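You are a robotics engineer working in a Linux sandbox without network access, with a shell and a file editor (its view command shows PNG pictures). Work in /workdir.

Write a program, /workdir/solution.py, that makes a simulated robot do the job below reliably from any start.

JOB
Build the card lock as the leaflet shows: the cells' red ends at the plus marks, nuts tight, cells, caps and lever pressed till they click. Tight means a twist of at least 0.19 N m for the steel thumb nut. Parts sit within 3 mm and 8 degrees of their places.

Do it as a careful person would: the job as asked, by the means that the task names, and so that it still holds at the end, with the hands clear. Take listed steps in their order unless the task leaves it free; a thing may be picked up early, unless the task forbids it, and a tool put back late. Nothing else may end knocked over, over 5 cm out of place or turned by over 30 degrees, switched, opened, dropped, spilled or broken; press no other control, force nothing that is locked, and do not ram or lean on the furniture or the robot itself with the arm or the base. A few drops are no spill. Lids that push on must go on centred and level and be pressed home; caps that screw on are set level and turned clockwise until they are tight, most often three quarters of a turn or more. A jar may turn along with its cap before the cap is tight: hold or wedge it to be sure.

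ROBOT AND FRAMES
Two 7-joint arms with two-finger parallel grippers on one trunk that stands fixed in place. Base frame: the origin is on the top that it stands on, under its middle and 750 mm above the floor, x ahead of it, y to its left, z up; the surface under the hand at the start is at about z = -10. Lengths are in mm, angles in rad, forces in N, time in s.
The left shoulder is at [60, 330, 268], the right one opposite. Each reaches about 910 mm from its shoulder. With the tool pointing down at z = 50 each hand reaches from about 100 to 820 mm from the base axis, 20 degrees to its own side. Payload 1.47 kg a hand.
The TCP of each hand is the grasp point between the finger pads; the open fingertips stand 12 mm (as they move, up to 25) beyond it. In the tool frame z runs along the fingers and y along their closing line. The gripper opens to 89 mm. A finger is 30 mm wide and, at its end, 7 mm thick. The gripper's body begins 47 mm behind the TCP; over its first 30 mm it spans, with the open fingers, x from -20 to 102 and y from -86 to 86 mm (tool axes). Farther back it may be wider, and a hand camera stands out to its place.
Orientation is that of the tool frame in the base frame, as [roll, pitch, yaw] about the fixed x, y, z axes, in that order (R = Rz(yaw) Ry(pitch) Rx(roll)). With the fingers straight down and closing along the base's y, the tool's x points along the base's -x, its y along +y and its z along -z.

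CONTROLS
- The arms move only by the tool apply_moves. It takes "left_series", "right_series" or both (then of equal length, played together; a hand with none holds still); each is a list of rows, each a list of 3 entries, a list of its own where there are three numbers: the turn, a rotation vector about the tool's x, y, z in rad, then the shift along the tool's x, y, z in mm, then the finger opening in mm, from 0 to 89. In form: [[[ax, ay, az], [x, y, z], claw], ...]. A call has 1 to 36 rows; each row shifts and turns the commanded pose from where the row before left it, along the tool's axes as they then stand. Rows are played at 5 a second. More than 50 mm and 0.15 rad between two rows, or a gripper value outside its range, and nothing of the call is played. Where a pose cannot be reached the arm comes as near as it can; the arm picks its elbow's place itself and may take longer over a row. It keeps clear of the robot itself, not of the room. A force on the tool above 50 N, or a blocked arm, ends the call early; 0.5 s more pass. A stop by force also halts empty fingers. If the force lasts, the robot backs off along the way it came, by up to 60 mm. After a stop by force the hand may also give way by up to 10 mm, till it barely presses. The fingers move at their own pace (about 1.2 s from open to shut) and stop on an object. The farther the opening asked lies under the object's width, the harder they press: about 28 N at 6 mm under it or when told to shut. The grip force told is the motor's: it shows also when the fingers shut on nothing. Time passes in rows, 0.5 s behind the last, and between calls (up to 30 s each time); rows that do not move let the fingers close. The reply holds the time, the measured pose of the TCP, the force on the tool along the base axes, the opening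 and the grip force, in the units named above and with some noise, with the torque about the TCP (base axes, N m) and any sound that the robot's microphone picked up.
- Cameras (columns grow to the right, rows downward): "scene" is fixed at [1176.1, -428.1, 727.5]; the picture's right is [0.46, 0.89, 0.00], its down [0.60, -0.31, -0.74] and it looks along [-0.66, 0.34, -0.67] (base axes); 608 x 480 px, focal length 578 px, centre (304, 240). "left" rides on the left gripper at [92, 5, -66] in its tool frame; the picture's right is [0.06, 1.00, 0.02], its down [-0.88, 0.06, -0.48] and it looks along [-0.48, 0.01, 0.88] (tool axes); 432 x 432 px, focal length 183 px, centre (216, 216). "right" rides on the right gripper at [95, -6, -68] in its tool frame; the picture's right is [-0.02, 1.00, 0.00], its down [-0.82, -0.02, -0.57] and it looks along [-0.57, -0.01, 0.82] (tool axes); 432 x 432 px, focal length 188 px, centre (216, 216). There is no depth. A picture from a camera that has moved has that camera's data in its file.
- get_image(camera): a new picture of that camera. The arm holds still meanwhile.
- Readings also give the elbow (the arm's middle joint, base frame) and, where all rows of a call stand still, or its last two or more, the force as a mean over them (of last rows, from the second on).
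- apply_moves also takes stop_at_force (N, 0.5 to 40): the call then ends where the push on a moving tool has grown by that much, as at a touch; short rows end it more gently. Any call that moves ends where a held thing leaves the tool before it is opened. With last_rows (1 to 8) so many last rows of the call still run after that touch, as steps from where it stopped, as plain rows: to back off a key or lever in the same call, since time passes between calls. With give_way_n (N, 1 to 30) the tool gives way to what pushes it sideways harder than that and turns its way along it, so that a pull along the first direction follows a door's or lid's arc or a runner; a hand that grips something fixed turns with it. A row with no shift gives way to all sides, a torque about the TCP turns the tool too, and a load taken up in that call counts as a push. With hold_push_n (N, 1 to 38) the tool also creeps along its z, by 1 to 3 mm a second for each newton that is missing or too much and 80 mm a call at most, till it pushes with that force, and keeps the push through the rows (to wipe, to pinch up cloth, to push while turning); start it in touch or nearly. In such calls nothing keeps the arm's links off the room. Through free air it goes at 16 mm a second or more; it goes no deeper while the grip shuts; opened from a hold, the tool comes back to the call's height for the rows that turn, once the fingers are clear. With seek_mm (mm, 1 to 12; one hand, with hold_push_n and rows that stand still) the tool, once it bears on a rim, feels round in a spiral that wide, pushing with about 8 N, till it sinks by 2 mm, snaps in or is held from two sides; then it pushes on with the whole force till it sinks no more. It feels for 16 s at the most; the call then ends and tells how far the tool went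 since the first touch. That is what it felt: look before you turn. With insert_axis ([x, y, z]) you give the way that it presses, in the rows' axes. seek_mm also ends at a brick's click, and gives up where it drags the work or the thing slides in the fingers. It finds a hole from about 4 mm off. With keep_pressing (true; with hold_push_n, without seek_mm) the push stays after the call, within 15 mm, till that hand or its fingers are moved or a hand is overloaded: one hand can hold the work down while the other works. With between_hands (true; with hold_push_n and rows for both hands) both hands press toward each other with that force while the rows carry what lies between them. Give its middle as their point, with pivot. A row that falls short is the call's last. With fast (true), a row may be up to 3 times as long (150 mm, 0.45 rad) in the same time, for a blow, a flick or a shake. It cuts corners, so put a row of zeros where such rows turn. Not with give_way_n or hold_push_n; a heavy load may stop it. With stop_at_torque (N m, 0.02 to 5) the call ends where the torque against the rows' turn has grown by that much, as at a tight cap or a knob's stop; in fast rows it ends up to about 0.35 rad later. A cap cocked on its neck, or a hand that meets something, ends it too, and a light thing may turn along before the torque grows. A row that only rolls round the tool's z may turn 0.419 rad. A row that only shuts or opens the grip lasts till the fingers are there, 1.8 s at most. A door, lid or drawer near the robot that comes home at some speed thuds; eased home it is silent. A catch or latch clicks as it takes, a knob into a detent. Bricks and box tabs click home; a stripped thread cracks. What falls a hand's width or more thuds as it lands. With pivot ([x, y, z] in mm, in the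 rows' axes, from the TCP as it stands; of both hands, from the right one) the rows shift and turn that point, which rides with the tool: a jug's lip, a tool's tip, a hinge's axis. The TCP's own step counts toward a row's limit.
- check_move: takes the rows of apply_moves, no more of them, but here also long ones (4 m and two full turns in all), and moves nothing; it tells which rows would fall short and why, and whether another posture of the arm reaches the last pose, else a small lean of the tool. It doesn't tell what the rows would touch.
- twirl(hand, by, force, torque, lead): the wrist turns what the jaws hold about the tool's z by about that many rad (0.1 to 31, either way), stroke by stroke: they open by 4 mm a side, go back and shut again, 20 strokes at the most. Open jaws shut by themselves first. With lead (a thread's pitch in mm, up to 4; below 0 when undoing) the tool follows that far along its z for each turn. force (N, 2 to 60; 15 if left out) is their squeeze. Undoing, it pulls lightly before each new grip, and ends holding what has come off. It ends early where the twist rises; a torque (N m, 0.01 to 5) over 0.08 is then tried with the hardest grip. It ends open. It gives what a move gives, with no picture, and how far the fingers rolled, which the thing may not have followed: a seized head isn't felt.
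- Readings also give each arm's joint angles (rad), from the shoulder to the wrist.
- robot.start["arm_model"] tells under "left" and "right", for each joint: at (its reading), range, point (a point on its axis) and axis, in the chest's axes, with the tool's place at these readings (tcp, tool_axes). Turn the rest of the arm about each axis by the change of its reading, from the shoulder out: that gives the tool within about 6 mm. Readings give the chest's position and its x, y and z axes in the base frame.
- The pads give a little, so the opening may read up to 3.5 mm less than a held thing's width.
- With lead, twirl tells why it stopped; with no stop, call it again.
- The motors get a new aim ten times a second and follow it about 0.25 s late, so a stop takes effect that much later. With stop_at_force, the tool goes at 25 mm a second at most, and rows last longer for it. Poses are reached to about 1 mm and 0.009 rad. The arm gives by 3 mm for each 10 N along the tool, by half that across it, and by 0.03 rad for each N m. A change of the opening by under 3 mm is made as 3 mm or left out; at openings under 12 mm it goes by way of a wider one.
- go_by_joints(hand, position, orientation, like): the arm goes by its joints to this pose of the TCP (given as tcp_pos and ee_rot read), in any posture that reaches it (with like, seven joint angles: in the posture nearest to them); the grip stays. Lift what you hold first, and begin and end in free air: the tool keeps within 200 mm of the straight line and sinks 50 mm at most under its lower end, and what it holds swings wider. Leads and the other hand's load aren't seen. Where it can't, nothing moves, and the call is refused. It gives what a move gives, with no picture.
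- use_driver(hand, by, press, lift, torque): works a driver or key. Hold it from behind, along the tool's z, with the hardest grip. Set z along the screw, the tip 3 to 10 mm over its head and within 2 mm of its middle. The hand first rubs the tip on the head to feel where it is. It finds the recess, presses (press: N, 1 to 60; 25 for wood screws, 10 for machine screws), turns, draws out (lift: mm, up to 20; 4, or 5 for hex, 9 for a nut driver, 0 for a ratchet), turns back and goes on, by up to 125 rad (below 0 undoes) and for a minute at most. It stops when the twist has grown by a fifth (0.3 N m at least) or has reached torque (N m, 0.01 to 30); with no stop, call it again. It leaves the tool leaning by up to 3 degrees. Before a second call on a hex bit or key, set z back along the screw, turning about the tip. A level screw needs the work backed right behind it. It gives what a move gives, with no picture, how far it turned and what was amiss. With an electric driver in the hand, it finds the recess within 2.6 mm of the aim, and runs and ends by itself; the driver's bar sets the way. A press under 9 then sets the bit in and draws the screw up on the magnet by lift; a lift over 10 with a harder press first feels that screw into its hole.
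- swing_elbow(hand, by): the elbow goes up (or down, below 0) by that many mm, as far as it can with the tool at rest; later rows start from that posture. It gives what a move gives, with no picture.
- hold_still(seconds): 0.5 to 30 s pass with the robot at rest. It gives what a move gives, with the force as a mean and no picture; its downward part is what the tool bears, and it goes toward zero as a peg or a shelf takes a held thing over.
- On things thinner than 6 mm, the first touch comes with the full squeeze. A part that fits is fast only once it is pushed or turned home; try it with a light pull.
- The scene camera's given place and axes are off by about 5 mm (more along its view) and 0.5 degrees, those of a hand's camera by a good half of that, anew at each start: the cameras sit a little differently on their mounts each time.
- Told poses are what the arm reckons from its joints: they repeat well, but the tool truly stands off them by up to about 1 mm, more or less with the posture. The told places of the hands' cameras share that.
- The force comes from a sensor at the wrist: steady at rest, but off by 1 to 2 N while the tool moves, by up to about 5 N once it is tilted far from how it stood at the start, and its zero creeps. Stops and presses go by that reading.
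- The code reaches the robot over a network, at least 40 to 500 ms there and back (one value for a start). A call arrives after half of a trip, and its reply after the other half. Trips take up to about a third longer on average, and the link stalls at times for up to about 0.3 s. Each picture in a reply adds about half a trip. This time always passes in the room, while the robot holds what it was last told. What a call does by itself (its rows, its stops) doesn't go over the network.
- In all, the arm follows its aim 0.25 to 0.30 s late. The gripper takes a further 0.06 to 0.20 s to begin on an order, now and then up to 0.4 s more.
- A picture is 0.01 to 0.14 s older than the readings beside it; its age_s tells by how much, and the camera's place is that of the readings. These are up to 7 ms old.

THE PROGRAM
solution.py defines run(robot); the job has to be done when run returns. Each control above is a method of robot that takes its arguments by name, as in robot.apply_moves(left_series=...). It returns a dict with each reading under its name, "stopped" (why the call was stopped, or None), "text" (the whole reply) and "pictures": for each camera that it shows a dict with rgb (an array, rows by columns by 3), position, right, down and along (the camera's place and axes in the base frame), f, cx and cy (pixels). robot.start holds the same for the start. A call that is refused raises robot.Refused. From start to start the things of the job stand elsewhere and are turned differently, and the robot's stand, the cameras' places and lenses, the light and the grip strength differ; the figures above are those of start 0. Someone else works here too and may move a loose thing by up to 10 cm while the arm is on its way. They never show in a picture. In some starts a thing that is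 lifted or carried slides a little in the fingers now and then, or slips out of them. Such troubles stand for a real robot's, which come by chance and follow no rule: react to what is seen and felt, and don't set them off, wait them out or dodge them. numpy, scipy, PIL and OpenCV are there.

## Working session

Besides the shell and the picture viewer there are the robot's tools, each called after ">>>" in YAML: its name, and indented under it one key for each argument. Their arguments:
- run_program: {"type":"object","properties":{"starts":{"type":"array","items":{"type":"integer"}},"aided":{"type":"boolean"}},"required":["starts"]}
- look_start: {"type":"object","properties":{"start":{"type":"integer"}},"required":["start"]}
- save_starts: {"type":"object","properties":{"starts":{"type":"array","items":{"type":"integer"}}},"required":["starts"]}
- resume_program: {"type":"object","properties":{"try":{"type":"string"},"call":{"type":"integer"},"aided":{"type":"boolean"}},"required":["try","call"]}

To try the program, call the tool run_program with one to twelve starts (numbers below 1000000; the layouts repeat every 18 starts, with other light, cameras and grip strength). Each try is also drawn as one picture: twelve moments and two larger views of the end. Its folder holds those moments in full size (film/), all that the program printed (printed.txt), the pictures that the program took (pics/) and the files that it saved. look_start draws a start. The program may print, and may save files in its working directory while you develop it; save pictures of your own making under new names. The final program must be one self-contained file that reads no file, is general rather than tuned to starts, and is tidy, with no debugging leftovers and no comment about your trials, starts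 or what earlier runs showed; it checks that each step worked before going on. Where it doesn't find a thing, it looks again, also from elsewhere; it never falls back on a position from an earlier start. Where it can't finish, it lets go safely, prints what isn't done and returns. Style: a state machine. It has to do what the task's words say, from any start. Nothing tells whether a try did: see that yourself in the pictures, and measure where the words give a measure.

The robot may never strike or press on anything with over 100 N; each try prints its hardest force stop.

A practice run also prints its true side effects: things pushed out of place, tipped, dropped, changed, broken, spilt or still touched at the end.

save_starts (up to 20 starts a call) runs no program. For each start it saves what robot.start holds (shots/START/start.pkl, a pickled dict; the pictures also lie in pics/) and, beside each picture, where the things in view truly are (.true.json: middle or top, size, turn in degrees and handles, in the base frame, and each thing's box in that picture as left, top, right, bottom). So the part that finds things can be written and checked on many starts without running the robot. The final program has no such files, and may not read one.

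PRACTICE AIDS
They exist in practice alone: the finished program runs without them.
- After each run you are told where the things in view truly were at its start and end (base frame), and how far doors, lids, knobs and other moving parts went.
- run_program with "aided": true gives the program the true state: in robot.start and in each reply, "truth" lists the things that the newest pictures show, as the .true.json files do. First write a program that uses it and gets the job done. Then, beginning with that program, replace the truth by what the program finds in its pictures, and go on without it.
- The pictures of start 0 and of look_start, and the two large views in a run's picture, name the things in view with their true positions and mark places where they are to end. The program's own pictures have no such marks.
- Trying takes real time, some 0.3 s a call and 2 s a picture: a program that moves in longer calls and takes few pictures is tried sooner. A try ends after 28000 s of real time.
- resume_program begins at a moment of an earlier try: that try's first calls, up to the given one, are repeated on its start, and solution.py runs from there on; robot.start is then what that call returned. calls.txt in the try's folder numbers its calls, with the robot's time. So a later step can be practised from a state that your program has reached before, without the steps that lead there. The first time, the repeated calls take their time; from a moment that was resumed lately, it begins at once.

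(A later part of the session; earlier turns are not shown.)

```bash
cd /workdir; ls; wc -l src/*.py dev/*.py; cat src/f_bench.py
```

```text
ba.py
crops.py
dev
mk.py
mont.py
ortho0.py
pics
runs
shots
show.sh
solution.py
src
start0
tab.py
v
   113 src/a_geom.py
   146 src/b_solid.py
   143 src/c_kit.py
   352 src/d_sight.py
   235 src/e_arm.py
   378 src/f_bench.py
   315 src/g_pilot.py
   564 src/h_job.py
    97 dev/base0.py
     4 dev/ed.py
    27 dev/fitch.py
    36 dev/fitp.py
    17 dev/ld.py
    40 dev/lib.py
     8 dev/moves.py
     3 dev/peek.py
    21 dev/probe.py
    11 dev/rstats.py
     8 dev/slides.py
     6 dev/stats.py
    41 dev/t1.py
    37 dev/t2.py
    41 dev/t3.py
    24 dev/t4.py
   105 dev/tail.py
    12 dev/tcam.py
    13 dev/tch.py
    15 dev/tfail.py
    17 dev/tfind.py
    20 dev/tg2.py
    17 dev/tgrasp.py
    54 dev/tjoint.py
    20 dev/tlever.py
    16 dev/tsearch.py
     5 dev/tsm.py
    13 dev/tsteel.py
    68 dev/vis0.py
  3042 total
# ---------------------------------------------------------------------------
# What lies where
# ---------------------------------------------------------------------------

NEAREST_X, BERTH, TALL, UNSEEN_HEIGHT = 70, 20, 150, 25
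FAINT, LIKELY, CERTAIN, PLAIN = 0.13, 0.23, 0.35, 0.42


class Relief:
    """A map of how high things stand, with a cell for each square millimetre."""
    CORNER, SIZE = np.array([-100, -750]), np.array([1200, 1500])

    def __init__(self, floor, parts=()):
        self.heights = np.full(self.SIZE, floor, np.float32)
        self.widened = {}
        for part in parts:
            window, heights = footprint(part.shape, part.pose.tobytes())
            self.heights[window] = np.maximum(self.heights[window], heights)

    @classmethod
    def cells(cls, points):
        return np.clip(np.round(points[..., :2]).astype(int) - cls.CORNER, 0, cls.SIZE - 1)

    def under(self, points, margin=0):
        """The greatest height within a margin of each point. Tall things, which cannot be passed over, get less."""
        if margin not in self.widened:
            narrow = cv2.getStructuringElement(cv2.MORPH_ELLIPSE, (2 * min(margin, 4) + 1,) * 2)
            self.widened[margin] = cv2.dilate(self.heights, narrow)
            if margin > 4:
                low = np.where(self.heights < TALL, self.heights, self.heights.min())
                self.widened[margin] = np.maximum(self.widened[margin], cv2.dilate(low, np.ones((2 * margin + 1,) * 2)))
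        cells = self.cells(points)
        return self.widened[margin][cells[..., 0], cells[..., 1]]

    def headroom(self, points, margin):
        return (points[:, 2] - self.under(points, margin)).min()


@functools.lru_cache
def footprint(shape, pose_bytes):
    """The window of a relief that a thing covers, and its heights there."""
    pose = np.frombuffer(pose_bytes).reshape(4, 4)
    extent = place(pose, corners(shape.low, shape.high))
    low, high = (Relief.cells(end) for end in (extent.min(0), extent.max(0)))
    window = np.s_[low[0]:high[0] + 1, low[1]:high[1] + 1]
    inward, top, depth = inverse(pose), extent[:, 2].max() + 1, np.ptp(extent[:, 2]) + 2
    heights = []
    for line in np.mgrid[window].transpose(1, 2, 0) + Relief.CORNER:
        starts = np.c_[line, np.full(len(line), top)]
        shares = shape.meets(place(inward, starts), place(inward, starts - depth * Z))
        heights.append(np.where(shares < 1, top - depth * shares, -np.inf))
    return window, np.float32(heights)


def nearest_views(views, point, screens, most):
    showing = [view for view in views if view.shows(point[None], screens)[0]]
    return sorted(showing, key=lambda view: length(view.eye - point))[:most]


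def fine_fan(shape, period):
    return fan(int(period * min(shape.radius, 50) / 4) + 1, period)


class Plan:
    """What the views show at each height over a square of ground, as seen from above."""
    STOREY = 5.0

    def __init__(self, views, middle, reach, ground, screens, cell=1.5):
        self.views, self.ground, self.cell = views, ground, cell
        line = np.arange(-reach, reach, cell)
        cells = np.dstack(np.meshgrid(middle[0] + line, middle[1] + line))
        heights = ground.under(cells)
        self.points = np.dstack([cells, blurred(heights, 8 / cell)]).astype(np.float32)
        self.on_board = heights > ground.heights.min()
        rise, run = np.gradient(self.points[..., 2], cell)
        self.border = doubled(np.dstack([-rise, run])) * ramp(np.hypot(rise, run), 0.05, 0.2)[..., None]
        self.masks = [view.mask(screens) for view in views]
        self.storeys, self.layers = {}, {}

    def storey(self, number):
        """The colours, the grain and the upright edges at one height, mostly from the nearest views."""
        if number not in self.storeys:
            points = self.points + np.float32(number * self.STOREY * Z)
            sums = np.zeros(points.shape[:2] + (7,), np.float32)
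            for view, mask in zip(self.views, self.masks):
                rays = np.float32(view.eye) - points
                weights = (200 * rays[..., 2] / np.einsum("ijk,ijk->ij", rays, rays)) ** 3
                x, y, wide, high = cv2.boundingRect((weights > 0.012).astype(np.uint8))
                if wide:
                    window = np.s_[y:y + high, x:x + wide]
                    pixels = view.project(points[window])
                    image = sample(blurred(view.rgb, 0.6), pixels) / view.camera.tint
                    lines, border = grain(image), self.border[window]
                    lines -= np.maximum((lines * border).sum(2, keepdims=True), 0) * border
                    upright = (lines * doubled(rays[window][..., :2])).sum(2)
                    found = np.dstack([image, lines, upright, np.ones_like(upright)])
                    sums[window] += (weights[window] * sample(mask, pixels, cv2.INTER_NEAREST))[..., None] * found
            sums[points[..., 0] < NEAREST_X] = 0
            sums /= sums[..., 6:] + np.float32([1e-6] * 3 + [0.02] * 4)
            self.storeys[number] = sums.astype(np.float16)
        return self.storeys[number]

    def layer(self, name, height, stride):
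        """One measure at one height. Steel tells nothing off the board, where the table is as grey."""
        key = name, round(height / self.STOREY), stride
        if key not in self.layers:
            storey = self.storey(key[1])
            if name in ("cos", "sin", "upright"):
                layer = np.float32(storey[..., 3 + ("cos", "sin", "upright").index(name)])
            else:
                layer = likeness(np.float32(storey[..., :3]), name) * storey[..., 6]
                layer *= np.maximum(self.on_board, {"steel": 0, "polished": 0.4}.get(name, 1))
            self.layers[key] = blurred(layer, 0.4 * stride + 0.2)[::stride, ::stride].copy()
        return self.layers[key]

    def merits(self, shape, attitude, stride):
        """A map of the merit of a thing that lies on the ground in some attitude."""
        above = place(inverse(attitude), 1e4 * Z)
        points, tangents = shape.outline(above, 200)
        terms = []
        for point, run, weight in zip(place(attitude, points), tangents @ attitude[:3, :3].T, balanced(tangents)):
            if abs(run[2]) > 0.8:
                terms.append(("upright", point, weight))
            else:
                terms += zip(("cos", "sin"), (point, point), weight * doubled(run[None, :2])[0])
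        shows = ~shape.hides(shape.skin, above)
        for n, paint in enumerate(shape.paints):
            patch = thinned(shape.skin[shows & (shape.patches == n)], 24)
            terms += [(paint, point, 0.3 / len(shape.paints) / len(patch)) for point in place(attitude, patch)]
        size, rim = len(self.points[::stride]), int(shape.radius / self.cell / stride) + 2
        total = np.zeros((size + 2 * rim,) * 2, np.float32)
        for name, point, weight in terms:
            x, y = rim - np.round(point[:2] / self.cell / stride).astype(int)
            total[y:y + size, x:x + size] += np.float32(weight) * self.layer(name, point[2], stride)
        return total[rim:-rim, rim:-rim]

    def sightings(self, shape, rest):
        """Rough poses of a thing in one of its rests that differ from each other, the likeliest first."""
        tip, period = rest
        stride = round((4.5 if shape.radius > 50 else 3 if period else 1.5) / self.cell)
        peaks = []
        for yaw in fan(int(period * np.clip(shape.radius / 5, 2.5, 16)) + 1, period):
            attitude = turn(yaw * Z) @ turn(tip) @ shift(-shape.middle)
            attitude[2, 3] -= place(attitude, shape.edges)[:, 2].min()
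            merits = self.merits(shape, attitude, stride)
            rows, columns = np.nonzero((merits == cv2.dilate(merits, np.ones((9, 9)))) & (merits > 0.03))
            for n in np.argsort(merits[rows, columns])[-12:]:
                peaks.append((merits[rows[n], columns[n]], self.points[stride * rows[n], stride * columns[n]], attitude))
        taken = []
        for _, spot, attitude in sorted(peaks, key=lambda peak: -peak[0]):
            if all(length(spot - other) > shape.radius or (period > 4 and np.vdot(attitude[:3, :3], lie[:3, :3]) < 1)
                   for other, lie in taken):
                taken.append((spot, attitude))
                yield shift(spot) @ attitude


@dataclass(eq=False)
class Part:
    kind: str
    shape: Shape
    pose: np.ndarray
    rating: Rating = None

    @property
    def middle(self):
        return place(self.pose, self.shape.middle)


class Bench:
    """The board, the lock as far as it is built, and the loose parts found so far."""

    def __init__(self, pose, scale, columns):
        self.pose, self.scale = pose, scale
        self.shapes = {kind: Shape(solids, scale) for kind, solids in SOLIDS.items()}
        self.lock = Part("chassis", self.shapes["chassis"], pose)
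        self.parts, self.built, self.turned_beds, self.shunned = [], {}, [], []
        table = pose[2, 3] + TABLE_TOP * scale
        board, *self.fixtures = [Part("board", Shape([solid], scale), pose) for solid in SOLIDS["board"]]
        self.ground = Relief(table, [board])
        for x, y in columns:
            foot = box(2 * Z, (156, 156, 4), "black") if y else rod(ORIGIN, Z, 50, 58, "steel")
            self.fixtures += [Part("column", Shape([solid]), shift(x, y, table))
                              for solid in (foot, rod(ORIGIN, Z, 600, 52, "steel"))]
        foot = pose @ shift(0, 152 * scale, TABLE_TOP)
        self.fixtures += [Part("leaflet", Shape([box((0, 170, -2), (600, 340, 4), "steel")]), foot @ turn(0.94 * X)),
                          Part("leaflet", Shape([box((0, 140, 137), (600, 130, 274), "steel")]), foot)]

    def things(self, but=None):
        return [part for part in (*self.fixtures, self.lock, *self.parts) if part is not but]

    def screens(self, but=None):
        """The shapes and poses of all that is bulky enough to hide something."""
        return [(part.shape, part.pose) for part in self.things(but) if part.kind != "board" or part.shape.high[2] > 5]

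    def relief(self, but=None):
        return Relief(self.ground.heights, self.things(but))

    def skyline(self, but=None, floor=UNSEEN_HEIGHT):
        """The relief for a passing hand: it is filled up to a floor above the board, and has the shunned places."""
        return Relief(np.maximum(self.ground.heights, self.pose[2, 3] + floor), self.things(but) + self.shunned)

    def shun(self, part):
        """Till a part is found again, passing hands keep clear of all places to which it could have swung."""
        top = place(part.pose, part.shape.hull)[:, 2].max() + 5
        self.shunned.append(Part("room", Shape([rod(ORIGIN, -Z, 50, 2 * part.shape.radius, "steel")]), shift(*part.middle[:2], top)))

    def lose(self, part):
        self.parts = [other for other in self.parts if other is not part]
        self.shun(part)

    def find(self, part):
        self.parts = [other for other in self.parts if length(other.middle - part.middle) > 8] + [part]
        self.shunned = []

    def vacant(self, shape, pose):
        """Whether a thing at this pose would be clear of the ground and of all that is known."""
        points = place(pose, thinned(shape.hull, 200))
        return np.mean(points[:, 2] < self.ground.under(points) - 3) < 0.15 and all(
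            (other.gap(place(inverse(where), points)) < 1).mean() < 0.2 for other, where in self.screens())

    def bedded(self, shape, pose, ground):
        """A level pose, laid on the ground and tilted as the thing would lie across the board's edge."""
        points = place(pose, thinned(shape.hull, 200))
        middle, heights = points.mean(0), ground.under(points)
        if ground is self.ground:
            if not 0.1 < np.mean(heights > self.pose[2, 3] - 5) < 0.65:
                return shift((np.median(heights) - points[:, 2].min()) * Z) @ pose
            slope = np.linalg.lstsq(points[:, :2] - middle[:2], heights - heights.mean(), rcond=None)[0]
            pose = swing(pose, arc(Z, unit(np.r_[-slope, 1])), middle)
        return shift(-ground.headroom(place(pose, shape.hull), 0) * Z) @ pose

    @staticmethod
    def leeway(shape, pose, relief):
        """How far a rough pose may be off: on even ground a thing lies flat."""
        under = thinned(place(pose, shape.hull), 300)[:, None, :2] + lattice(4, 4)
        tilt = min(0.25, 7 / shape.radius)
        if np.ptp(relief.under(under)) < 1:
            return slack((1.5, 1.5, 0.4), (0.012, 0.012, tilt / 2))
        return slack(2.5, (tilt, tilt, tilt / 2))

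    def plan(self, views, middle=None, reach=480, on_lock=False):
        """A plan of the ground about the lock, or one in which the lock counts as ground."""
        middle = place(self.pose, -70 * Y) if middle is None else middle
        ground = Relief(self.ground.heights, [self.lock]) if on_lock else self.ground
        things = self.things(but=self.lock if on_lock else None)
        return Plan(views, middle, reach, ground, [(part.shape, part.pose) for part in things if part.kind != "board"])

    def search(self, kind, plan, most, hints=()):
        """The places where a plan's views show something like a thing, the likeliest first."""
        shape, rough = self.shapes[kind], list(hints)
        if kind in HOLDERS:
            rough.append(self.pose @ shift(np.multiply(HOLDERS[kind], self.scale)) @ CROSSWISE)
        for rest in RESTS[kind]:
            poses = (self.bedded(shape, pose, plan.ground) for pose in plan.sightings(shape, rest))
            rough += itertools.islice((pose for pose in poses if self.vacant(shape, pose)), most)
        plan.layers.clear()
        found, spots = self.refined(kind, plan.views, rough), []
        for part in list(found):
            if len(spots) < most / 2 and all(length(part.middle - spot) > 25 for spot in spots):
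                spots.append(part.middle)
                if FAINT < part.rating.merit < PLAIN and (found[0].rating.merit < PLAIN or kind == "nut"):
                    found += self.refined(kind, plan.views, self.rummage(kind, plan, part.middle))
        return sorted(found, key=lambda part: -part.rating.merit)

    def rummage(self, kind, plan, spot):
        """The best rough poses of a thing near a spot, from trying all its rests, turns and places in the pictures."""
        shape, screens, tries = self.shapes[kind], self.screens(), []
        slides = lattice(30, 2.5)
        for tip, period in RESTS[kind]:
            for yaw in fine_fan(shape, period):
                pose = self.bedded(shape, shift(spot) @ turn(yaw * Z) @ turn(tip) @ shift(-shape.middle), plan.ground)
                points = place(pose, thinned(shape.hull, 100))
                lifts = (plan.ground.under(points[:, :2] + slides[:, None]) - points[:, 2]).max(1)
                tries.append((pose, np.c_[slides, lifts, np.zeros((len(slides), 3))]))
        poses = ranked(shape, tries, nearest_views(plan.views, spot + 6 * Z, screens, 3), screens)
        return itertools.islice((pose for pose in poses if self.vacant(shape, pose)), 6)

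    def refined(self, kind, views, poses):
        """The things that are fitted from rough poses, the likeliest first."""
        shape, screens, relief, found = self.shapes[kind], self.screens(), self.relief(), []
        for pose in poses:
            near = nearest_views(views, place(pose, shape.middle) + 6 * Z, screens, 4)
            found.append(Part(kind, shape, *refine(shape, pose, near, self.leeway(shape, pose, relief), screens)))
        return sorted((part for part in found if self.vacant(shape, part.pose)), key=lambda part: -part.rating.merit)

    def caught(self, step, views, but=None):
        """A step's part as the views show it best in or on its seat, where it may be askew."""
        shape, seat, screens = self.shapes[step.kind], self.seat(step), self.screens(but)
        dice, tries, tip = np.random.default_rng(0), [], min(0.17, 10 / shape.radius)
        for yaw in fine_fan(shape, WHOLE / TWINS[step.kind]):
            pose, tips = seat @ turn(yaw * Z), dice.normal(size=(500, 3)) * (tip, tip, 0.02)
            shifts = np.c_[dice.normal(size=(500, 2)), step.rim * dice.random(500) ** 2]
            tries.append((pose, np.c_[shifts + np.cross(tips, pose[:3, :3] @ shape.middle + 10 * Z), tips]))
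        found = [Part(step.kind, shape, *refine(shape, pose, views, slack(2, 3 / shape.radius), screens))
                 for pose in (seat, *ranked(shape, tries, views, screens)[:5])]
        return max(found, key=lambda part: part.rating.edges * min(1, 2 * part.rating.share))

    def track(self, views, guess=None):
        """Follows the lock, which lies loose on the board; tells whether the views agree with where it then is."""
        lock, screens = self.lock, self.screens(but=self.lock)
        pose = lock.pose if guess is None else guess
        if rate(lock.shape, pose, views, screens).share < 0.08:
            return guess is None
        tries = []
        for spread in (0, 3, 8, 8):
            doubt = slack((spread + 1, spread + 1, 0.01), (1e-5, 1e-5, 0.005 * (spread + 1)))
            pose = anneal(lock.shape, pose, views, doubt, screens) if spread else pose
            pose = fit(lock.shape, pose, views, doubt, screens=screens)
            tries.append((rate(lock.shape, pose, views, screens).edges - 0.04 * bool(spread), pose))
            log("track", spread, (inverse(lock.pose) @ pose)[:2, 3], rotvec(inverse(lock.pose) @ pose)[2] * 57.3, tries[-1][0])
            if tries[-1][0] > CERTAIN:
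                break
        edges, pose = max(tries, key=lambda each: each[0])
        if edges > LIKELY:
            lock.pose = pose
        return edges > LIKELY

    def refind(self, views):
        """Looks for the lock farther off; tells whether the views show it."""
        lock = self.lock
        plan = Plan(views, lock.middle, 320, self.ground, self.screens(but=lock))
        guesses = (pose for pose in plan.sightings(lock.shape, RESTS["chassis"][0]) if pose[:3, 0] @ lock.pose[:3, 0] > 0)
        return any(self.track(views, shift((lock.pose - guess)[2, 3] * Z) @ guess) for guess in itertools.islice(guesses, 2))

    def read_plus_marks(self, views):
        """Notes the beds whose plus mark lies toward the chassis' -x."""
        for step in LEAFLET[:len(BEDS)]:
            marks = [(step.seat[0] + sign * along, step.seat[1], BED_TOP) for sign in SIGNS for along in (7, 9, 11)]
            marks = place(self.pose, np.multiply(marks, self.scale))
            reds = sum(sample(view.layer("red"), view.project(marks)[None])[0] * view.shows(marks).all() for view in views)
            log("plus", reds)
            if reds[:3].sum() > reds[3:].sum():
                self.turned_beds.append(step)

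    def seat(self, step):
        """The pose of a step's part once it is built in. A seat in a host stands as far off as the host does."""
        spot = np.multiply(step.seat, self.scale)
        for host, pose in self.built.items():
            if host.kind == step.host:
                unturned = swing(pose, -rotvec(pose)[2] * pose[:3, 2])
                spot[:2] = place(unturned, spot - np.multiply(host.seat, self.scale) + 15 * Z)[:2]
        return self.lock.pose @ shift(spot) @ turn(HALF * (step in self.turned_beds) * Z)

    def build_in(self, part, step):
        """From now on the part counts as a piece of the lock."""
        self.built[step] = inverse(self.lock.pose) @ part.pose
        self.parts.remove(part)
        self.reshape()

    def drop_strays(self, views):
        """Parts that the views do not show in their seats count as loose again."""
        pieces = {step: (self.shapes[step.kind], self.lock.pose @ pose) for step, pose in self.built.items()}
        for step, piece in pieces.items():
            others = [other for other in pieces.values() if other is not piece]
            rating = rate(*piece, views, [(self.shapes["chassis"], self.lock.pose), *others])
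            if not step.fastening and rating.share > 0.3: log("piece", step.kind, rating)
            if not step.fastening and rating.share > 0.4 and rating.edges < FAINT:
                self.parts.append(Part(step.kind, *piece, rating))
                del self.built[step]
                self.reshape()

    def reshape(self):
        solids = SOLIDS["chassis"]
        for step, pose in self.built.items():
            shape, nominal = self.shapes[step.kind], shift((1 / self.scale - 1) * pose[:3, 3]) @ pose
            solids = [solid for solid in solids if shape.gap(place(inverse(pose), solid.edges * self.scale)).max() > 1]
            solids += [solid.moved(nominal) for solid in SOLIDS[step.kind]]
        self.lock.shape = Shape(solids, self.scale)

    def free_spots(self, part):
        """Points on the board, each with the room that is free about it."""
        free = np.abs(self.relief(but=part).heights - self.pose[2, 3]) < 1
        room = Relief(cv2.distanceTransform(free.astype(np.uint8), cv2.DIST_L2, 3))
        grid = lattice(380, 15)
        spots = place(self.pose, np.c_[grid, np.zeros(len(grid))])
        return spots, room.under(spots)
```

```bash
cd /workdir; cat src/h_job.py
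```

```text
# ---------------------------------------------------------------------------
# The job
# ---------------------------------------------------------------------------

USUAL_SCALE = 0.96
SEARCH_ORDER = (("cover", "circuit", "cassette", "cap", "cell", "motor", "lens"), ("lever", "nut", "spindle"))
MOST_SETBACKS, MOST_STATES, MOST_HOPS, MOST_STROKES = 5, 60, 22, 40
STROKE, TIGHT = 1.4, 0.27
PUSHES = (14, 22, 30, 38)

# What a part is taken up for: to be built in, to be perched on its seat for a better grasp, or to be set down.
SEAT, PERCH, STOPOVER = range(3)


def settled(part):
    """The part's pose; a cell's is rolled so that its z points up."""
    if part.kind != "cell":
        return part.pose
    axis = part.pose[:3, 0]
    side = unit(np.cross(Z, axis))
    return frame(axis, side, np.cross(axis, side), part.pose[:3, 3])


def leaning(pose):
    return np.arccos(np.clip(pose[2, 2], -1, 1))


class Hunch:
    """Where a seat may lie, off from where it was seen: shifts along x and y, and turns about z."""

    def __init__(self, span):
        dice = np.random.default_rng(0)
        self.spots = dice.normal(size=(1500, 3)) * (1.5, 1.5, 0.008)
        self.spots[0] = 0
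        self.metric = np.array([1, 1, span])
        self.weights = 1 / (1 + (length(self.spots[:, :2]) / 0.8) ** 2)
        self.fits = np.array([self.near(spot) for spot in self.spots])

    def near(self, spot):
        return np.exp(-(length((self.spots - spot) * self.metric) / 0.7) ** 4)

    def best_after_miss(self, spot):
        self.weights *= 1 - 0.85 * self.near(spot)
        return self.spots[np.argmax(self.fits @ self.weights)]


class Job:
    """A state machine: each state is a method that returns the next one."""

    def __init__(self, robot):
        self.rig = Rig(robot)
        self.views = [arm.view(robot.start) for arm in self.rig.arms]
        self.bench = self.pilot = self.part = self.grasp = self.twist = None
        self.suspects = []
        self.errand = SEAT
        self.calibrated = self.tight = False
        self.tally = collections.defaultdict(collections.Counter)

    def run(self, state=None):
        state = state or self.find_chassis
        while self.steps and self.tally[self.step]["states"] < MOST_STATES and self.setbacks <= MOST_SETBACKS:
            self.tally[self.step]["states"] += 1
            enter(self, state)
            try:
                state = state()
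            except (Setback, self.rig.robot.Refused) as setback:
                print(f"Setback: {setback}.")
                self.tally[self.step]["setbacks"] += 1
                state = self.recover
        self.withdraw()

    # ----- What the states share

    @property
    def steps(self):
        return [step for step in LEAFLET if not (self.bench and step in self.bench.built)]

    @property
    def step(self):
        return self.steps[0]

    @property
    def setbacks(self):
        return self.tally[self.step]["setbacks"]

    @property
    def arm(self):
        return self.grasp.arm

    @property
    def fast(self):
        return {None: True, "click": self.rig.clicks > 0, "thread": self.tight}[self.step.fastening]

    def seats(self):
        return [self.bench.seat(self.step) @ twin for twin in twins(self.step.kind)]

    @property
    def seat_middle(self):
        return place(self.bench.seat(self.step), self.bench.shapes[self.step.kind].middle)

    def at_seat(self, part):
        off = (part.pose - self.bench.seat(self.step))[:3, 3]
        return part.kind == self.step.kind and length(off[:2]) < 10 and abs(off[2]) < self.step.rim + 3

    @property
    def goal(self):
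        """The seat, turned as the grasp was chosen for."""
        return self.bench.seat(self.step) @ self.twist

    def follow_lock(self, views):
        if not self.bench.track(views):
            raise Setback("the lock is not where it was")

    # ----- Finding the things

    def set_up(self, pose, scale):
        columns = [arm.chain.shoulder[:2] for arm in self.rig.arms] + [(0, 0)]
        self.bench = Bench(pose, scale, columns)
        self.pilot = Pilot(self.rig, self.bench)

    def overview(self, height):
        """Views that show each spot of the board, and of the table about it, twice from near by."""
        bench, views = self.bench, []
        middle = place(bench.pose, -70 * Y)
        spots = place(bench.pose, [(x, y, 15) for n, x in enumerate(range(-385, 386, 110))
                                   for y in range(-290, 151, 110)[::SIGNS[(n + self.setbacks) % 2]]])
        for arm in sorted(self.rig.arms, key=lambda arm: arm.parked):
            nearer = length(spots - arm.chain.shoulder) <= length(spots - self.rig.other(arm).chain.shoulder)
            for spot in spots[nearer & (spots[:, 0] > NEAREST_X + 40)]:
                if sum(length(view.eye - spot) < 1.45 * height for view in nearest_views(views, spot, (), 2)) < 2:
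                    tries = (self.pilot.watch([arm], spot + inward * unit(middle - spot), Z, height, 0.35)
                             for inward in (40, 100, 160))
                    views += itertools.islice(filter(None, tries), 1)
        return views

    def find_chassis(self):
        if self.setbacks:
            tries = (self.pilot.watch([arm], np.array([x, share * arm.chain.shoulder[1], 0]), Z, 400 - 20 * self.setbacks)
                     for arm in self.rig.arms for x, share in ((300, 0.2), (300, 0.8), (450, 0.8), (450, 0.2)))
            self.views = list(filter(None, tries)) or self.views
        plan = Plan(self.views, (450, 0), 450, Relief(2.0), [])
        pose = next(plan.sightings(Shape(SOLIDS["chassis"], USUAL_SCALE), RESTS["chassis"][0]), None)
        if pose is None:
            raise Setback("no chassis is seen")
        self.set_up(pose, USUAL_SCALE)
        return self.measure_chassis

    def measure_chassis(self):
        """Looks at the chassis in many postures, which also tells how the cameras and joints stand off."""
        shape, pose, views = self.bench.lock.shape, self.bench.pose, []
        middle = place(pose, PLATE_TOP * Z)
        for arm in self.rig.arms:
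            heading = np.arctan2(*(middle - arm.chain.shoulder)[1::-1])
            for yaw, slant, lean in ((-0.5, 0.35, 0), (-1.8, 0, 0.4), (-3.1, 0.6, -0.3), (-4.5, 0.3, 0), (-5.7, 0, 0.4)):
                eye = middle + 200 * bearing(heading + yaw + np.pi, slant)
                attitude = turn((heading + yaw) * Z) @ DOWNWARD @ turn(lean * Y)
                if self.pilot.travel(arm, shift(eye) @ attitude @ shift(-arm.camera.mount[:3, 3])):
                    views.append(arm.look())
        for doubt in (slack((5, 5, 6), (1e-4, 1e-4, 0.03)), slack(2, (1e-4, 1e-4, 0.01))):
            pose = anneal(shape, pose, views[::2], doubt)
        if len(views) < 4:
            raise Setback("the hands do not get over the chassis")
        self.set_up(*calibrate(pose, USUAL_SCALE, views))
        shape, scale = self.bench.lock.shape, self.bench.scale
        pose = max((self.bench.pose @ turn(yaw * Z) for yaw in fan(2)), key=lambda pose: rate(shape, pose, views).edges)
        log("chassis", pose[:3, 3], scale, len(views), rate(shape, pose, views), rate(shape, pose @ turn(HALF * Z), views))
        if rate(shape, pose, views).edges < LIKELY:
            raise Setback("the chassis is not where it seemed to be")
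        self.set_up(pose, scale)
        self.views = views + self.overview(190)
        self.set_up(*calibrate(pose, scale, self.views))
        self.bench.read_plus_marks(views)
        log("chassis", self.bench.pose[:3, 3], self.bench.scale, rate(self.bench.lock.shape, self.bench.pose, views), *[arm.camera.offsets * 1000 for arm in self.rig.arms])
        self.calibrated = True
        return self.take_stock

    def survey(self):
        bench = self.bench
        self.views = self.overview((160, 190, 140)[self.setbacks % 3])
        if not (bench.track(nearest_views(self.views, bench.lock.middle, (), 5)) or bench.refind(self.views)):
            raise Setback("the lock is not seen")
        bench.drop_strays(nearest_views(self.views, bench.lock.middle, (), 5))
        return self.take_stock

    def take_stock(self):
        bench = self.bench
        before, bench.parts = bench.parts, []
        self.suspects = list(before)
        for kinds in SEARCH_ORDER:
            plan = bench.plan(self.views)
            for kind in kinds:
                wanted = sum(step.kind == kind for step in self.steps)
                hints = [part.pose for part in before if part.kind == kind]
                most = 4 + wanted + 3 * self.setbacks * (kind == self.step.kind)
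                for part in bench.search(kind, plan, most, hints) if wanted else ():
                    if wanted and part.rating.merit > LIKELY and bench.vacant(part.shape, part.pose):
                        bench.parts.append(part)
                        note(self, "found", part)
                        wanted -= 1
                    else:
                        self.suspects.append(part)
        if self.setbacks:
            self.suspects += bench.search(self.step.kind, bench.plan(self.views, bench.lock.middle, 190, on_lock=True), 6)
            self.suspects.append(bench.caught(self.step, nearest_views(self.views, self.seat_middle, (), 4)))
        return self.locate

    def locate(self):
        """Takes a close look at what is most likely the next part."""
        bench, kind = self.bench, self.step.kind
        self.suspects = [part for part in self.suspects if part.rating.merit > FAINT and bench.vacant(part.shape, part.pose)
                         or self.at_seat(part) and part.rating.edges > LIKELY]
        guesses = [part for part in bench.parts + self.suspects if part.kind == kind]
        if not guesses:
            raise Setback(f"no {kind} is seen")
        guess = max(guesses, key=lambda part: (part is self.part, self.at_seat(part), part.rating.merit))
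        bench.lose(guess)
        views = self.pilot.circle(self.pilot.nearest_arms(guess.middle), guess.middle, 120 + 0.7 * guess.shape.radius,
                                  bench.screens())
        self.suspects = [part for part in self.suspects if part.kind != kind or length(part.middle - guess.middle) > 40]
        for part, sureness in self.findings(guess, views):
            note(self, f"close {round(100 * sureness)}", part)
            moved = length(part.middle - guess.middle)
            if sureness > CERTAIN:
                bench.find(part)
                self.part = part
                return self.judge if moved < 30 else self.locate
            if moved > 40 and sureness > LIKELY:
                self.suspects.append(part)
        if any(part.kind == kind and part.rating.merit > LIKELY - 0.03 * self.setbacks for part in self.suspects):
            return self.locate
        raise Setback(f"the {kind} is not where it was seen")

    def findings(self, guess, views):
        """What close views show in the seat, near a guess, farther off and on the lock, and how sure each is."""
        bench, lenience = self.bench, 0.03 + 0.02 * min(self.setbacks, 2)
        if self.at_seat(guess):
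            self.follow_lock(views)
            part = bench.caught(self.step, views)
            yield part, part.rating.edges + 0.03
        for reach, on_lock in ((20, False), (130, False), (80, True)):
            plan = bench.plan(views, guess.middle, guess.shape.radius + reach, on_lock)
            for part in bench.search(guess.kind, plan, 3, [guess.pose])[:1]:
                yield part, part.rating.merit + lenience * (not on_lock)

    def judge(self):
        """Goes on by how the part lies to its seat."""
        part, step = self.part, self.step
        part.pose = settled(part)
        off = inverse(max(self.seats(), key=lambda seat: seat[:3, 0] @ part.pose[:3, 0])) @ part.pose
        askew = leaning(off) if TWINS[step.kind] > 4 else length(rotvec(off))
        if length(off[:3, 3]) < 25: log("SEAT", part.kind, off[:3, 3], askew * 57.3, part.rating, self.fast)
        if self.fast and max(length(off[:3, 3]) / 2.7, askew / 0.13) < (2 if step.fastening else 1):
            self.bench.build_in(part, step)
            self.rig.clicks, self.tight = 0, False
            return self.locate
        if not (self.fast or step.topples) and length(off[:2, 3]) < 3 and off[2, 3] < step.rim - 1 and askew < 0.2:
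            return self.fasten
        return self.choose_grasp

    # ----- Taking a part up

    def lying(self, tips):
        """Poses in which the part, tipped in any of some ways, touches the board on a free spot."""
        part, relief = self.part, self.bench.relief(but=self.part)
        spots, room = self.bench.free_spots(part)
        stretch = np.max([np.abs(length((spots - arm.chain.shoulder)[:, :2]) - 460) for arm in self.rig.arms], axis=0)
        spot = spots[np.argmax(np.minimum(room, part.shape.radius + 40) - 0.15 * stretch)]
        poses = (shift(spot) @ turn(yaw * Z) @ turn(tip) @ shift(-part.shape.middle) for tip in tips for yaw in fan(12))
        poses = (shift((spot[2] - place(pose, part.shape.hull)[:, 2].min()) * Z) @ pose for pose in poses)
        return [pose for pose in poses if relief.headroom(place(pose, part.shape.hull), 3) > -1]

    def stopovers(self, planner, seats):
        """Sets of poses on a free spot that bring the part nearer to being built in, the best first."""
        part = self.part
        if self.step.topples:
            poses = self.lying((QUARTER * Y, -QUARTER * Y))
            costs = [next((grasp.cost for grasp in planner.grasps(planner.source(pose), seats)), np.inf) for pose in poses]
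            log(poses[0][:3, 3] if poses else 0, np.array(costs))
            for more in (0.5, 1.2, 9):
                yield [pose for pose, cost in zip(poses, costs) if cost < min(costs) + more]
        else:
            yield self.lying([ORIGIN])
            for tip in (0.4, 0.8, 1.15, QUARTER, 2.15):
                if tip < leaning(part.pose) - 0.3:
                    yield self.lying([tip * sign * axis for sign in SIGNS for axis in (X, Y)])
        yield self.lying([rotvec(part.pose)])

    def errands(self, planner):
        """What the part may be taken up for, each with its target, the best first."""
        step = self.step
        seats = planner.target(self.seats(), step.short, 0.05 if step.topples else MOST_TILT)
        yield SEAT, seats
        if step.topples:
            for yaws in ((0, 1, -1), (2, -2, 3, -3), range(12)):
                seats = planner.target([self.bench.seat(step) @ turn(yaw * WHOLE / 12 * Z) for yaw in yaws], step.snug)
                yield PERCH, seats
        yield from ((STOPOVER, planner.target(poses, 2)) for poses in self.stopovers(planner, seats) if poses)

    def choose_grasp(self):
        part = self.part
        planner = GraspPlanner(self.pilot, part, self.setbacks)
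        source = planner.source(part.pose)
        for errand, target in self.errands(planner):
            for grasp in itertools.islice(planner.grasps(source, target, exact=errand != STOPOVER), 12):
                tool = grasp.start @ grasp.tool
                log("grasp", errand, grasp.arm.side, f"{grasp.cost:.2f} tilt {tilt(tool):.2f}/{tilt(grasp.goal @ grasp.tool):.2f}", place(grasp.tool, fingertip(grasp.width) * Z), round(grasp.width), round(grasp.opening - grasp.width), round(grasp.release - grasp.width))
                if (self.pilot.travel(grasp.arm, tool @ shift(-40 * Z)) and grasp.arm.reaches(tool)
                        and grasp.arm.has_room_at(grasp.goal @ grasp.tool)):
                    self.grasp, self.errand, part.pose = grasp, errand, grasp.start
                    self.twist = turn(rotvec(inverse(self.bench.seat(self.step)) @ grasp.goal))
                    return self.pick
        raise Setback(f"there is no grasp on the {part.kind}")

    def pick(self):
        arm, part, grasp = self.arm, self.part, self.grasp
        screens = self.bench.screens(but=part)
        view = arm.look()
        part.pose = fit(part.shape, part.pose, [view], slack((0.4, 0.4, 0.15), 0.003), screens=screens)
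        log("pregrasp", (part.pose - grasp.start)[:3, 3], rate(part.shape, part.pose, [view], screens))
        if rate(part.shape, part.pose, [view], screens).edges < LIKELY:
            return self.locate
        arm.grip(grasp.opening)
        left = arm.feel((part.pose @ grasp.tool - arm.aim)[:3, 3], 5, step=3)
        if left > 3:
            raise Setback(f"the fingers met something on their way to the {part.kind}")
        arm.grip(0)
        log("left", left, "width", arm.width - grasp.width, arm.reading("grip_force"), arm.reading("ft_force"))
        if not -4.5 < arm.width - grasp.width < 3:
            raise Setback(f"the fingers missed the {part.kind}")
        miss = inverse(arm.pose) @ part.pose @ grasp.tool
        grasp.tool = grasp.tool @ inverse(shift(miss[:3, 3] * (1, 0, 1)) @ turn(rotvec(miss) * Y))
        arm.load, arm.hold = part, inverse(grasp.tool)
        self.rig.clicks, self.tight = 0, False
        if self.step.topples and self.errand == SEAT and self.at_seat(part) and arm.reaches(self.goal @ grasp.tool):
            return self.straighten
        arm.follow(shift(20 * Z) @ arm.aim, step=10)
        self.check_hold()
        return self.set_down if self.errand == STOPOVER else self.carry

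    def holds(self):
        """Whether the part is still between the fingers. If not, it is to be sought below the hand."""
        arm = self.arm
        if arm.load:
            arm.load.pose = arm.pose @ arm.hold
            if arm.width < self.grasp.width - 5:
                fall = self.bench.relief(but=arm.load).headroom(place(arm.load.pose, arm.load.shape.hull), 0)
                arm.load.pose = shift(-fall * Z) @ arm.load.pose
                arm.load = None
        return bool(arm.load)

    def check_hold(self):
        """Looks how the part sits in the hand, where it may have slid, and gives the view."""
        arm, part = self.arm, self.part
        if not self.holds():
            raise Setback(f"the {part.kind} has left the hand")
        view = arm.look()
        kept = fit(part.shape, view.tool @ inverse(self.grasp.tool), [view], slack(0.4, 0.01, view.tool))
        slide = slack((1, 0.3, 1), (0.01, 0.12, 0.01), view.tool) + slack((0, 0, 4), 0)
        slid = fit(part.shape, anneal(part.shape, kept, [view], slide), [view], slide / 9)
        merits = [rate(part.shape, pose, [view]).edges for pose in (kept, slid)]
        pixels = [view.project(place(pose, part.shape.edges)) for pose in (kept, slid)]
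        part.pose = kept
        if merits[1] > merits[0] + 0.12 and length(pixels[1] - pixels[0]).mean() > 1.5:
            part.pose, self.grasp.tool = slid, inverse(slid) @ view.tool
        held(self, view, kept, slid, merits)
        arm.hold = inverse(view.tool) @ part.pose
        return view

    # ----- Bringing it to its place

    def body_at(self, goal):
        """Points on the load and the fingers when the load has a pose."""
        fingers = place(inverse(self.arm.hold), hand_points(round(self.arm.width))[0])
        return place(goal, np.vstack([self.part.shape.hull, fingers]))

    def hover(self, goal):
        height = 15 - self.bench.skyline(but=self.part).headroom(self.body_at(goal), BERTH)
        if not self.pilot.travel(self.arm, shift(height * Z) @ goal @ inverse(self.arm.hold)):
            raise Setback(f"there is no way for the {self.part.kind}")

    def let_go(self):
        arm = self.arm
        self.part.pose = arm.pose @ arm.hold
        arm.grip(self.grasp.release)
        arm.load = None
        arm.follow(shift(1.5 * Z) @ arm.aim, shift(1.5 * Z) @ arm.aim @ shift(-35 * Z), step=9)

    def set_down(self):
        arm, goal = self.arm, self.grasp.goal
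        self.hover(goal)
        self.check_hold()
        arm.feel((goal @ inverse(arm.hold) - arm.aim)[:3, 3] - 2 * Z, 3, step=2)
        self.let_go()
        return self.locate

    def carry(self):
        """Brings the load over its seat. The cover would hide the lock there, so it first stops beside it."""
        if self.part.kind == "cover":
            self.hover(self.goal @ shift(-100 * Y))
            self.follow_lock([self.check_hold()])
        goal = self.goal
        self.hover(goal)
        self.follow_lock([self.check_hold()])
        return self.insert if length((self.goal - goal)[:3, 3]) < 5 else self.carry

    def land(self, spot, level):
        """Lowers the load from a level above its seat, but off by a spot; tells how it then stands off the seat."""
        arm, goal = self.arm, self.goal
        home = shift(*spot[:2], 0) @ swing(goal, spot[2] * Z) @ inverse(arm.hold)
        start = shift(level * Z) @ home
        arm.follow(raised(arm.aim, start[2, 3]), start, step=6)
        arm.feel(-(level + 7) * Z, 3, lean=True)
        if not self.holds():
            raise Setback(f"the {self.part.kind} has left the hand")
        off = (self.part.pose - goal)[:3, 3]
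        log("land", spot * (1, 1, 57.3), "->", off, rotvec(self.part.pose @ inverse(goal)) * 57.3, arm.reading("ft_force"))
        return np.r_[off[:2], rotvec(self.part.pose @ inverse(goal))[2]], off[2]

    def insert(self):
        arm, step = self.arm, self.step
        level = 3 - self.bench.relief(but=self.part).headroom(self.body_at(self.goal), 3)
        arm.follow(shift((level + 2) * Z) @ self.goal @ inverse(arm.hold), step=10)
        self.follow_lock([self.check_hold()])
        rim, depth = step.rim * self.bench.scale, step.rim - step.snug
        if depth < 3:
            rim = self.land(-6 * self.bench.lock.pose[:3, 0], level)[1]
        hunch, spot = Hunch(self.part.shape.high[0]), ORIGIN
        for _ in range(MOST_HOPS):
            spot, height = self.land(spot, level)
            if height < rim - 0.45 * depth:
                return self.push_home if step.topples and self.errand == SEAT else self.release
            spot, level = hunch.best_after_miss(spot), height + 3
        raise Setback(f"the {step.kind} does not go into its seat")

    def straighten(self):
        """Sets a part right that is perched on its seat, without taking it off."""
        self.arm.follow(shift(5 * Z) @ self.goal @ inverse(self.arm.hold), step=2)
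        self.follow_lock([self.check_hold()])
        return self.push_home if self.land(ORIGIN, 5)[1] < self.step.rim / 2 else self.carry

    def release(self):
        self.let_go()
        return self.locate if self.errand == PERCH else self.fasten

    # ----- Making it fast

    def fasten(self):
        return self.inspect if self.fast else {"click": self.press, "thread": self.tighten}[self.step.fastening]

    def stand_over(self, homes, height):
        """Brings the hand to above the first of some poses that it can, and gives that pose."""
        for home in sorted(homes, key=lambda home: rows_needed(self.arm.aim, home)):
            if self.pilot.travel(self.arm, shift(height * Z) @ home):
                return home
        raise Setback(f"the hand does not get over the {self.step.kind}")

    def push_till_click(self):
        for push in PUSHES:
            if not self.fast:
                self.arm.play(self.arm.still(10), hold_push_n=push)
                log("push", push, (self.arm.pose - self.arm.aim)[:3, 3], rotvec(self.arm.pose @ inverse(self.arm.aim)) * 57.3, self.arm.reading("ft_force"), heard(self))
        if self.fast:
            self.part.pose = self.goal

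    def push_home(self):
        """Pushes the load home while the fingers still keep it straight."""
        arm = self.arm
        self.push_till_click()
        arm.grip(self.grasp.release)
        arm.load = None
        arm.back_off(40)
        return self.fasten

    def press(self):
        """Presses the part home with the shut fingers."""
        arm, step = self.arm, self.step
        top = self.bench.seat(step) @ shift((self.part.shape.high[2] + fingertip(0)) * Z)
        home = self.stand_over([top @ turn(yaw * Z) @ DOWNWARD for yaw in fan(4)], step.rim + 12)
        arm.grip(0)
        arm.feel((home - arm.aim)[:3, 3] - 4 * Z, 3, step=2)
        log("touch", (arm.pose - home)[:3, 3], arm.reading("ft_force"))
        self.push_till_click()
        arm.back_off()
        return self.inspect

    def tighten(self):
        arm, width = self.arm, 2 * self.part.shape.high[0]
        hub = self.bench.seat(self.step) @ shift((5.5 + fingertip(width)) * Z)
        homes = [hub @ turn(yaw * Z) @ DOWNWARD @ turn(-STROKE / 2 * Z) for yaw in fan(2)]
        home = self.stand_over([home for home in homes if self.pilot.may_roll(arm, home, STROKE)], 26)
        arm.grip(width + 8)
        if arm.feel((home - arm.aim)[:3, 3], 4, step=2.5) > 3:
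            raise Setback("the fingers do not get round the nut")
        for _ in range(MOST_STROKES):
            stopped = self.rig.call("twirl", hand=arm.side, by=STROKE, torque=TIGHT, lead=1.0)["stopped"]
            log("twirl", (arm.pose - home)[:3, 3], rotvec(inverse(home) @ arm.pose), arm.width - width, heard(self) if stopped else "")
            arm.aim, arm.opening = arm.pose, width + 8
            if stopped:
                self.tight = "torque asked for" in stopped
                break
            arm.roll_to(home)
        arm.back_off()
        self.part.pose = self.goal if self.fast else self.part.pose
        return self.inspect

    def inspect(self):
        """Looks at the part where the hand has left it, and at those built in before."""
        bench, part = self.bench, self.part
        views = self.pilot.circle([self.arm], part.middle, 120 + 0.7 * part.shape.radius, count=2)
        left = inverse(bench.lock.pose) @ part.pose
        self.follow_lock(views)
        screens = bench.screens(but=part)
        part.pose = fit(part.shape, bench.lock.pose @ left, views, slack(1.5, 1.5 / part.shape.radius), screens=screens)
        part.rating = rate(part.shape, part.pose, views, screens)
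        note(self, "seat0", part)
        caught = bench.caught(self.step, views, but=part)
        if caught.rating.edges > part.rating.edges + 0.06:
            part.pose, part.rating = caught.pose, caught.rating
            note(self, "seat1", part)
        if part.rating.edges < LIKELY + 0.04:
            return self.locate
        state = self.judge()
        if part not in bench.parts:
            bench.drop_strays(views)
        return state

    # ----- When something has gone wrong, and the end

    def recover(self):
        """Frees the hands, so that the bench can be looked over anew."""
        if self.grasp and self.holds():
            return self.put_aside
        for arm in (arm for arm in self.rig.arms if not arm.parked):
            arm.grip(max(arm.opening, arm.width + 6))
            arm.back_off()
        if self.part in (self.bench.parts if self.bench else ()):
            self.bench.shun(self.part)
        return self.survey if self.calibrated else self.find_chassis

    def put_aside(self):
        arm, grasp, relief = self.arm, self.grasp, self.bench.relief(but=self.part)
        for pose in [*self.lying([tip for tip, _ in RESTS[self.part.kind][:2]]), grasp.start]:
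            tool = pose @ inverse(arm.hold)
            if tilt(tool) < MOST_TILT and clearance(relief, tool, grasp.release) > -2 and self.pilot.travel(
                    arm, shift(45 * Z) @ tool):
                grasp.goal = pose
                self.set_down()
                return self.survey
        raise Setback(f"there is no place for the {self.part.kind}")

    def withdraw(self):
        """Lowers what is still held onto what lies below it, takes the hands aside and tells how things stand."""
        for arm in sorted(self.rig.arms, key=lambda arm: arm.parked) if self.pilot else ():
            with contextlib.suppress(Setback, self.rig.robot.Refused):
                if arm.load:
                    arm.feel(-arm.aim[2, 3] * Z, 3, step=4)
                    self.let_go()
                self.pilot.park(arm)
        print(f"Not done: {', '.join(step.kind for step in self.steps)}." if self.steps else "The lock is built.")


def run(robot):
    Job(robot).run()
```

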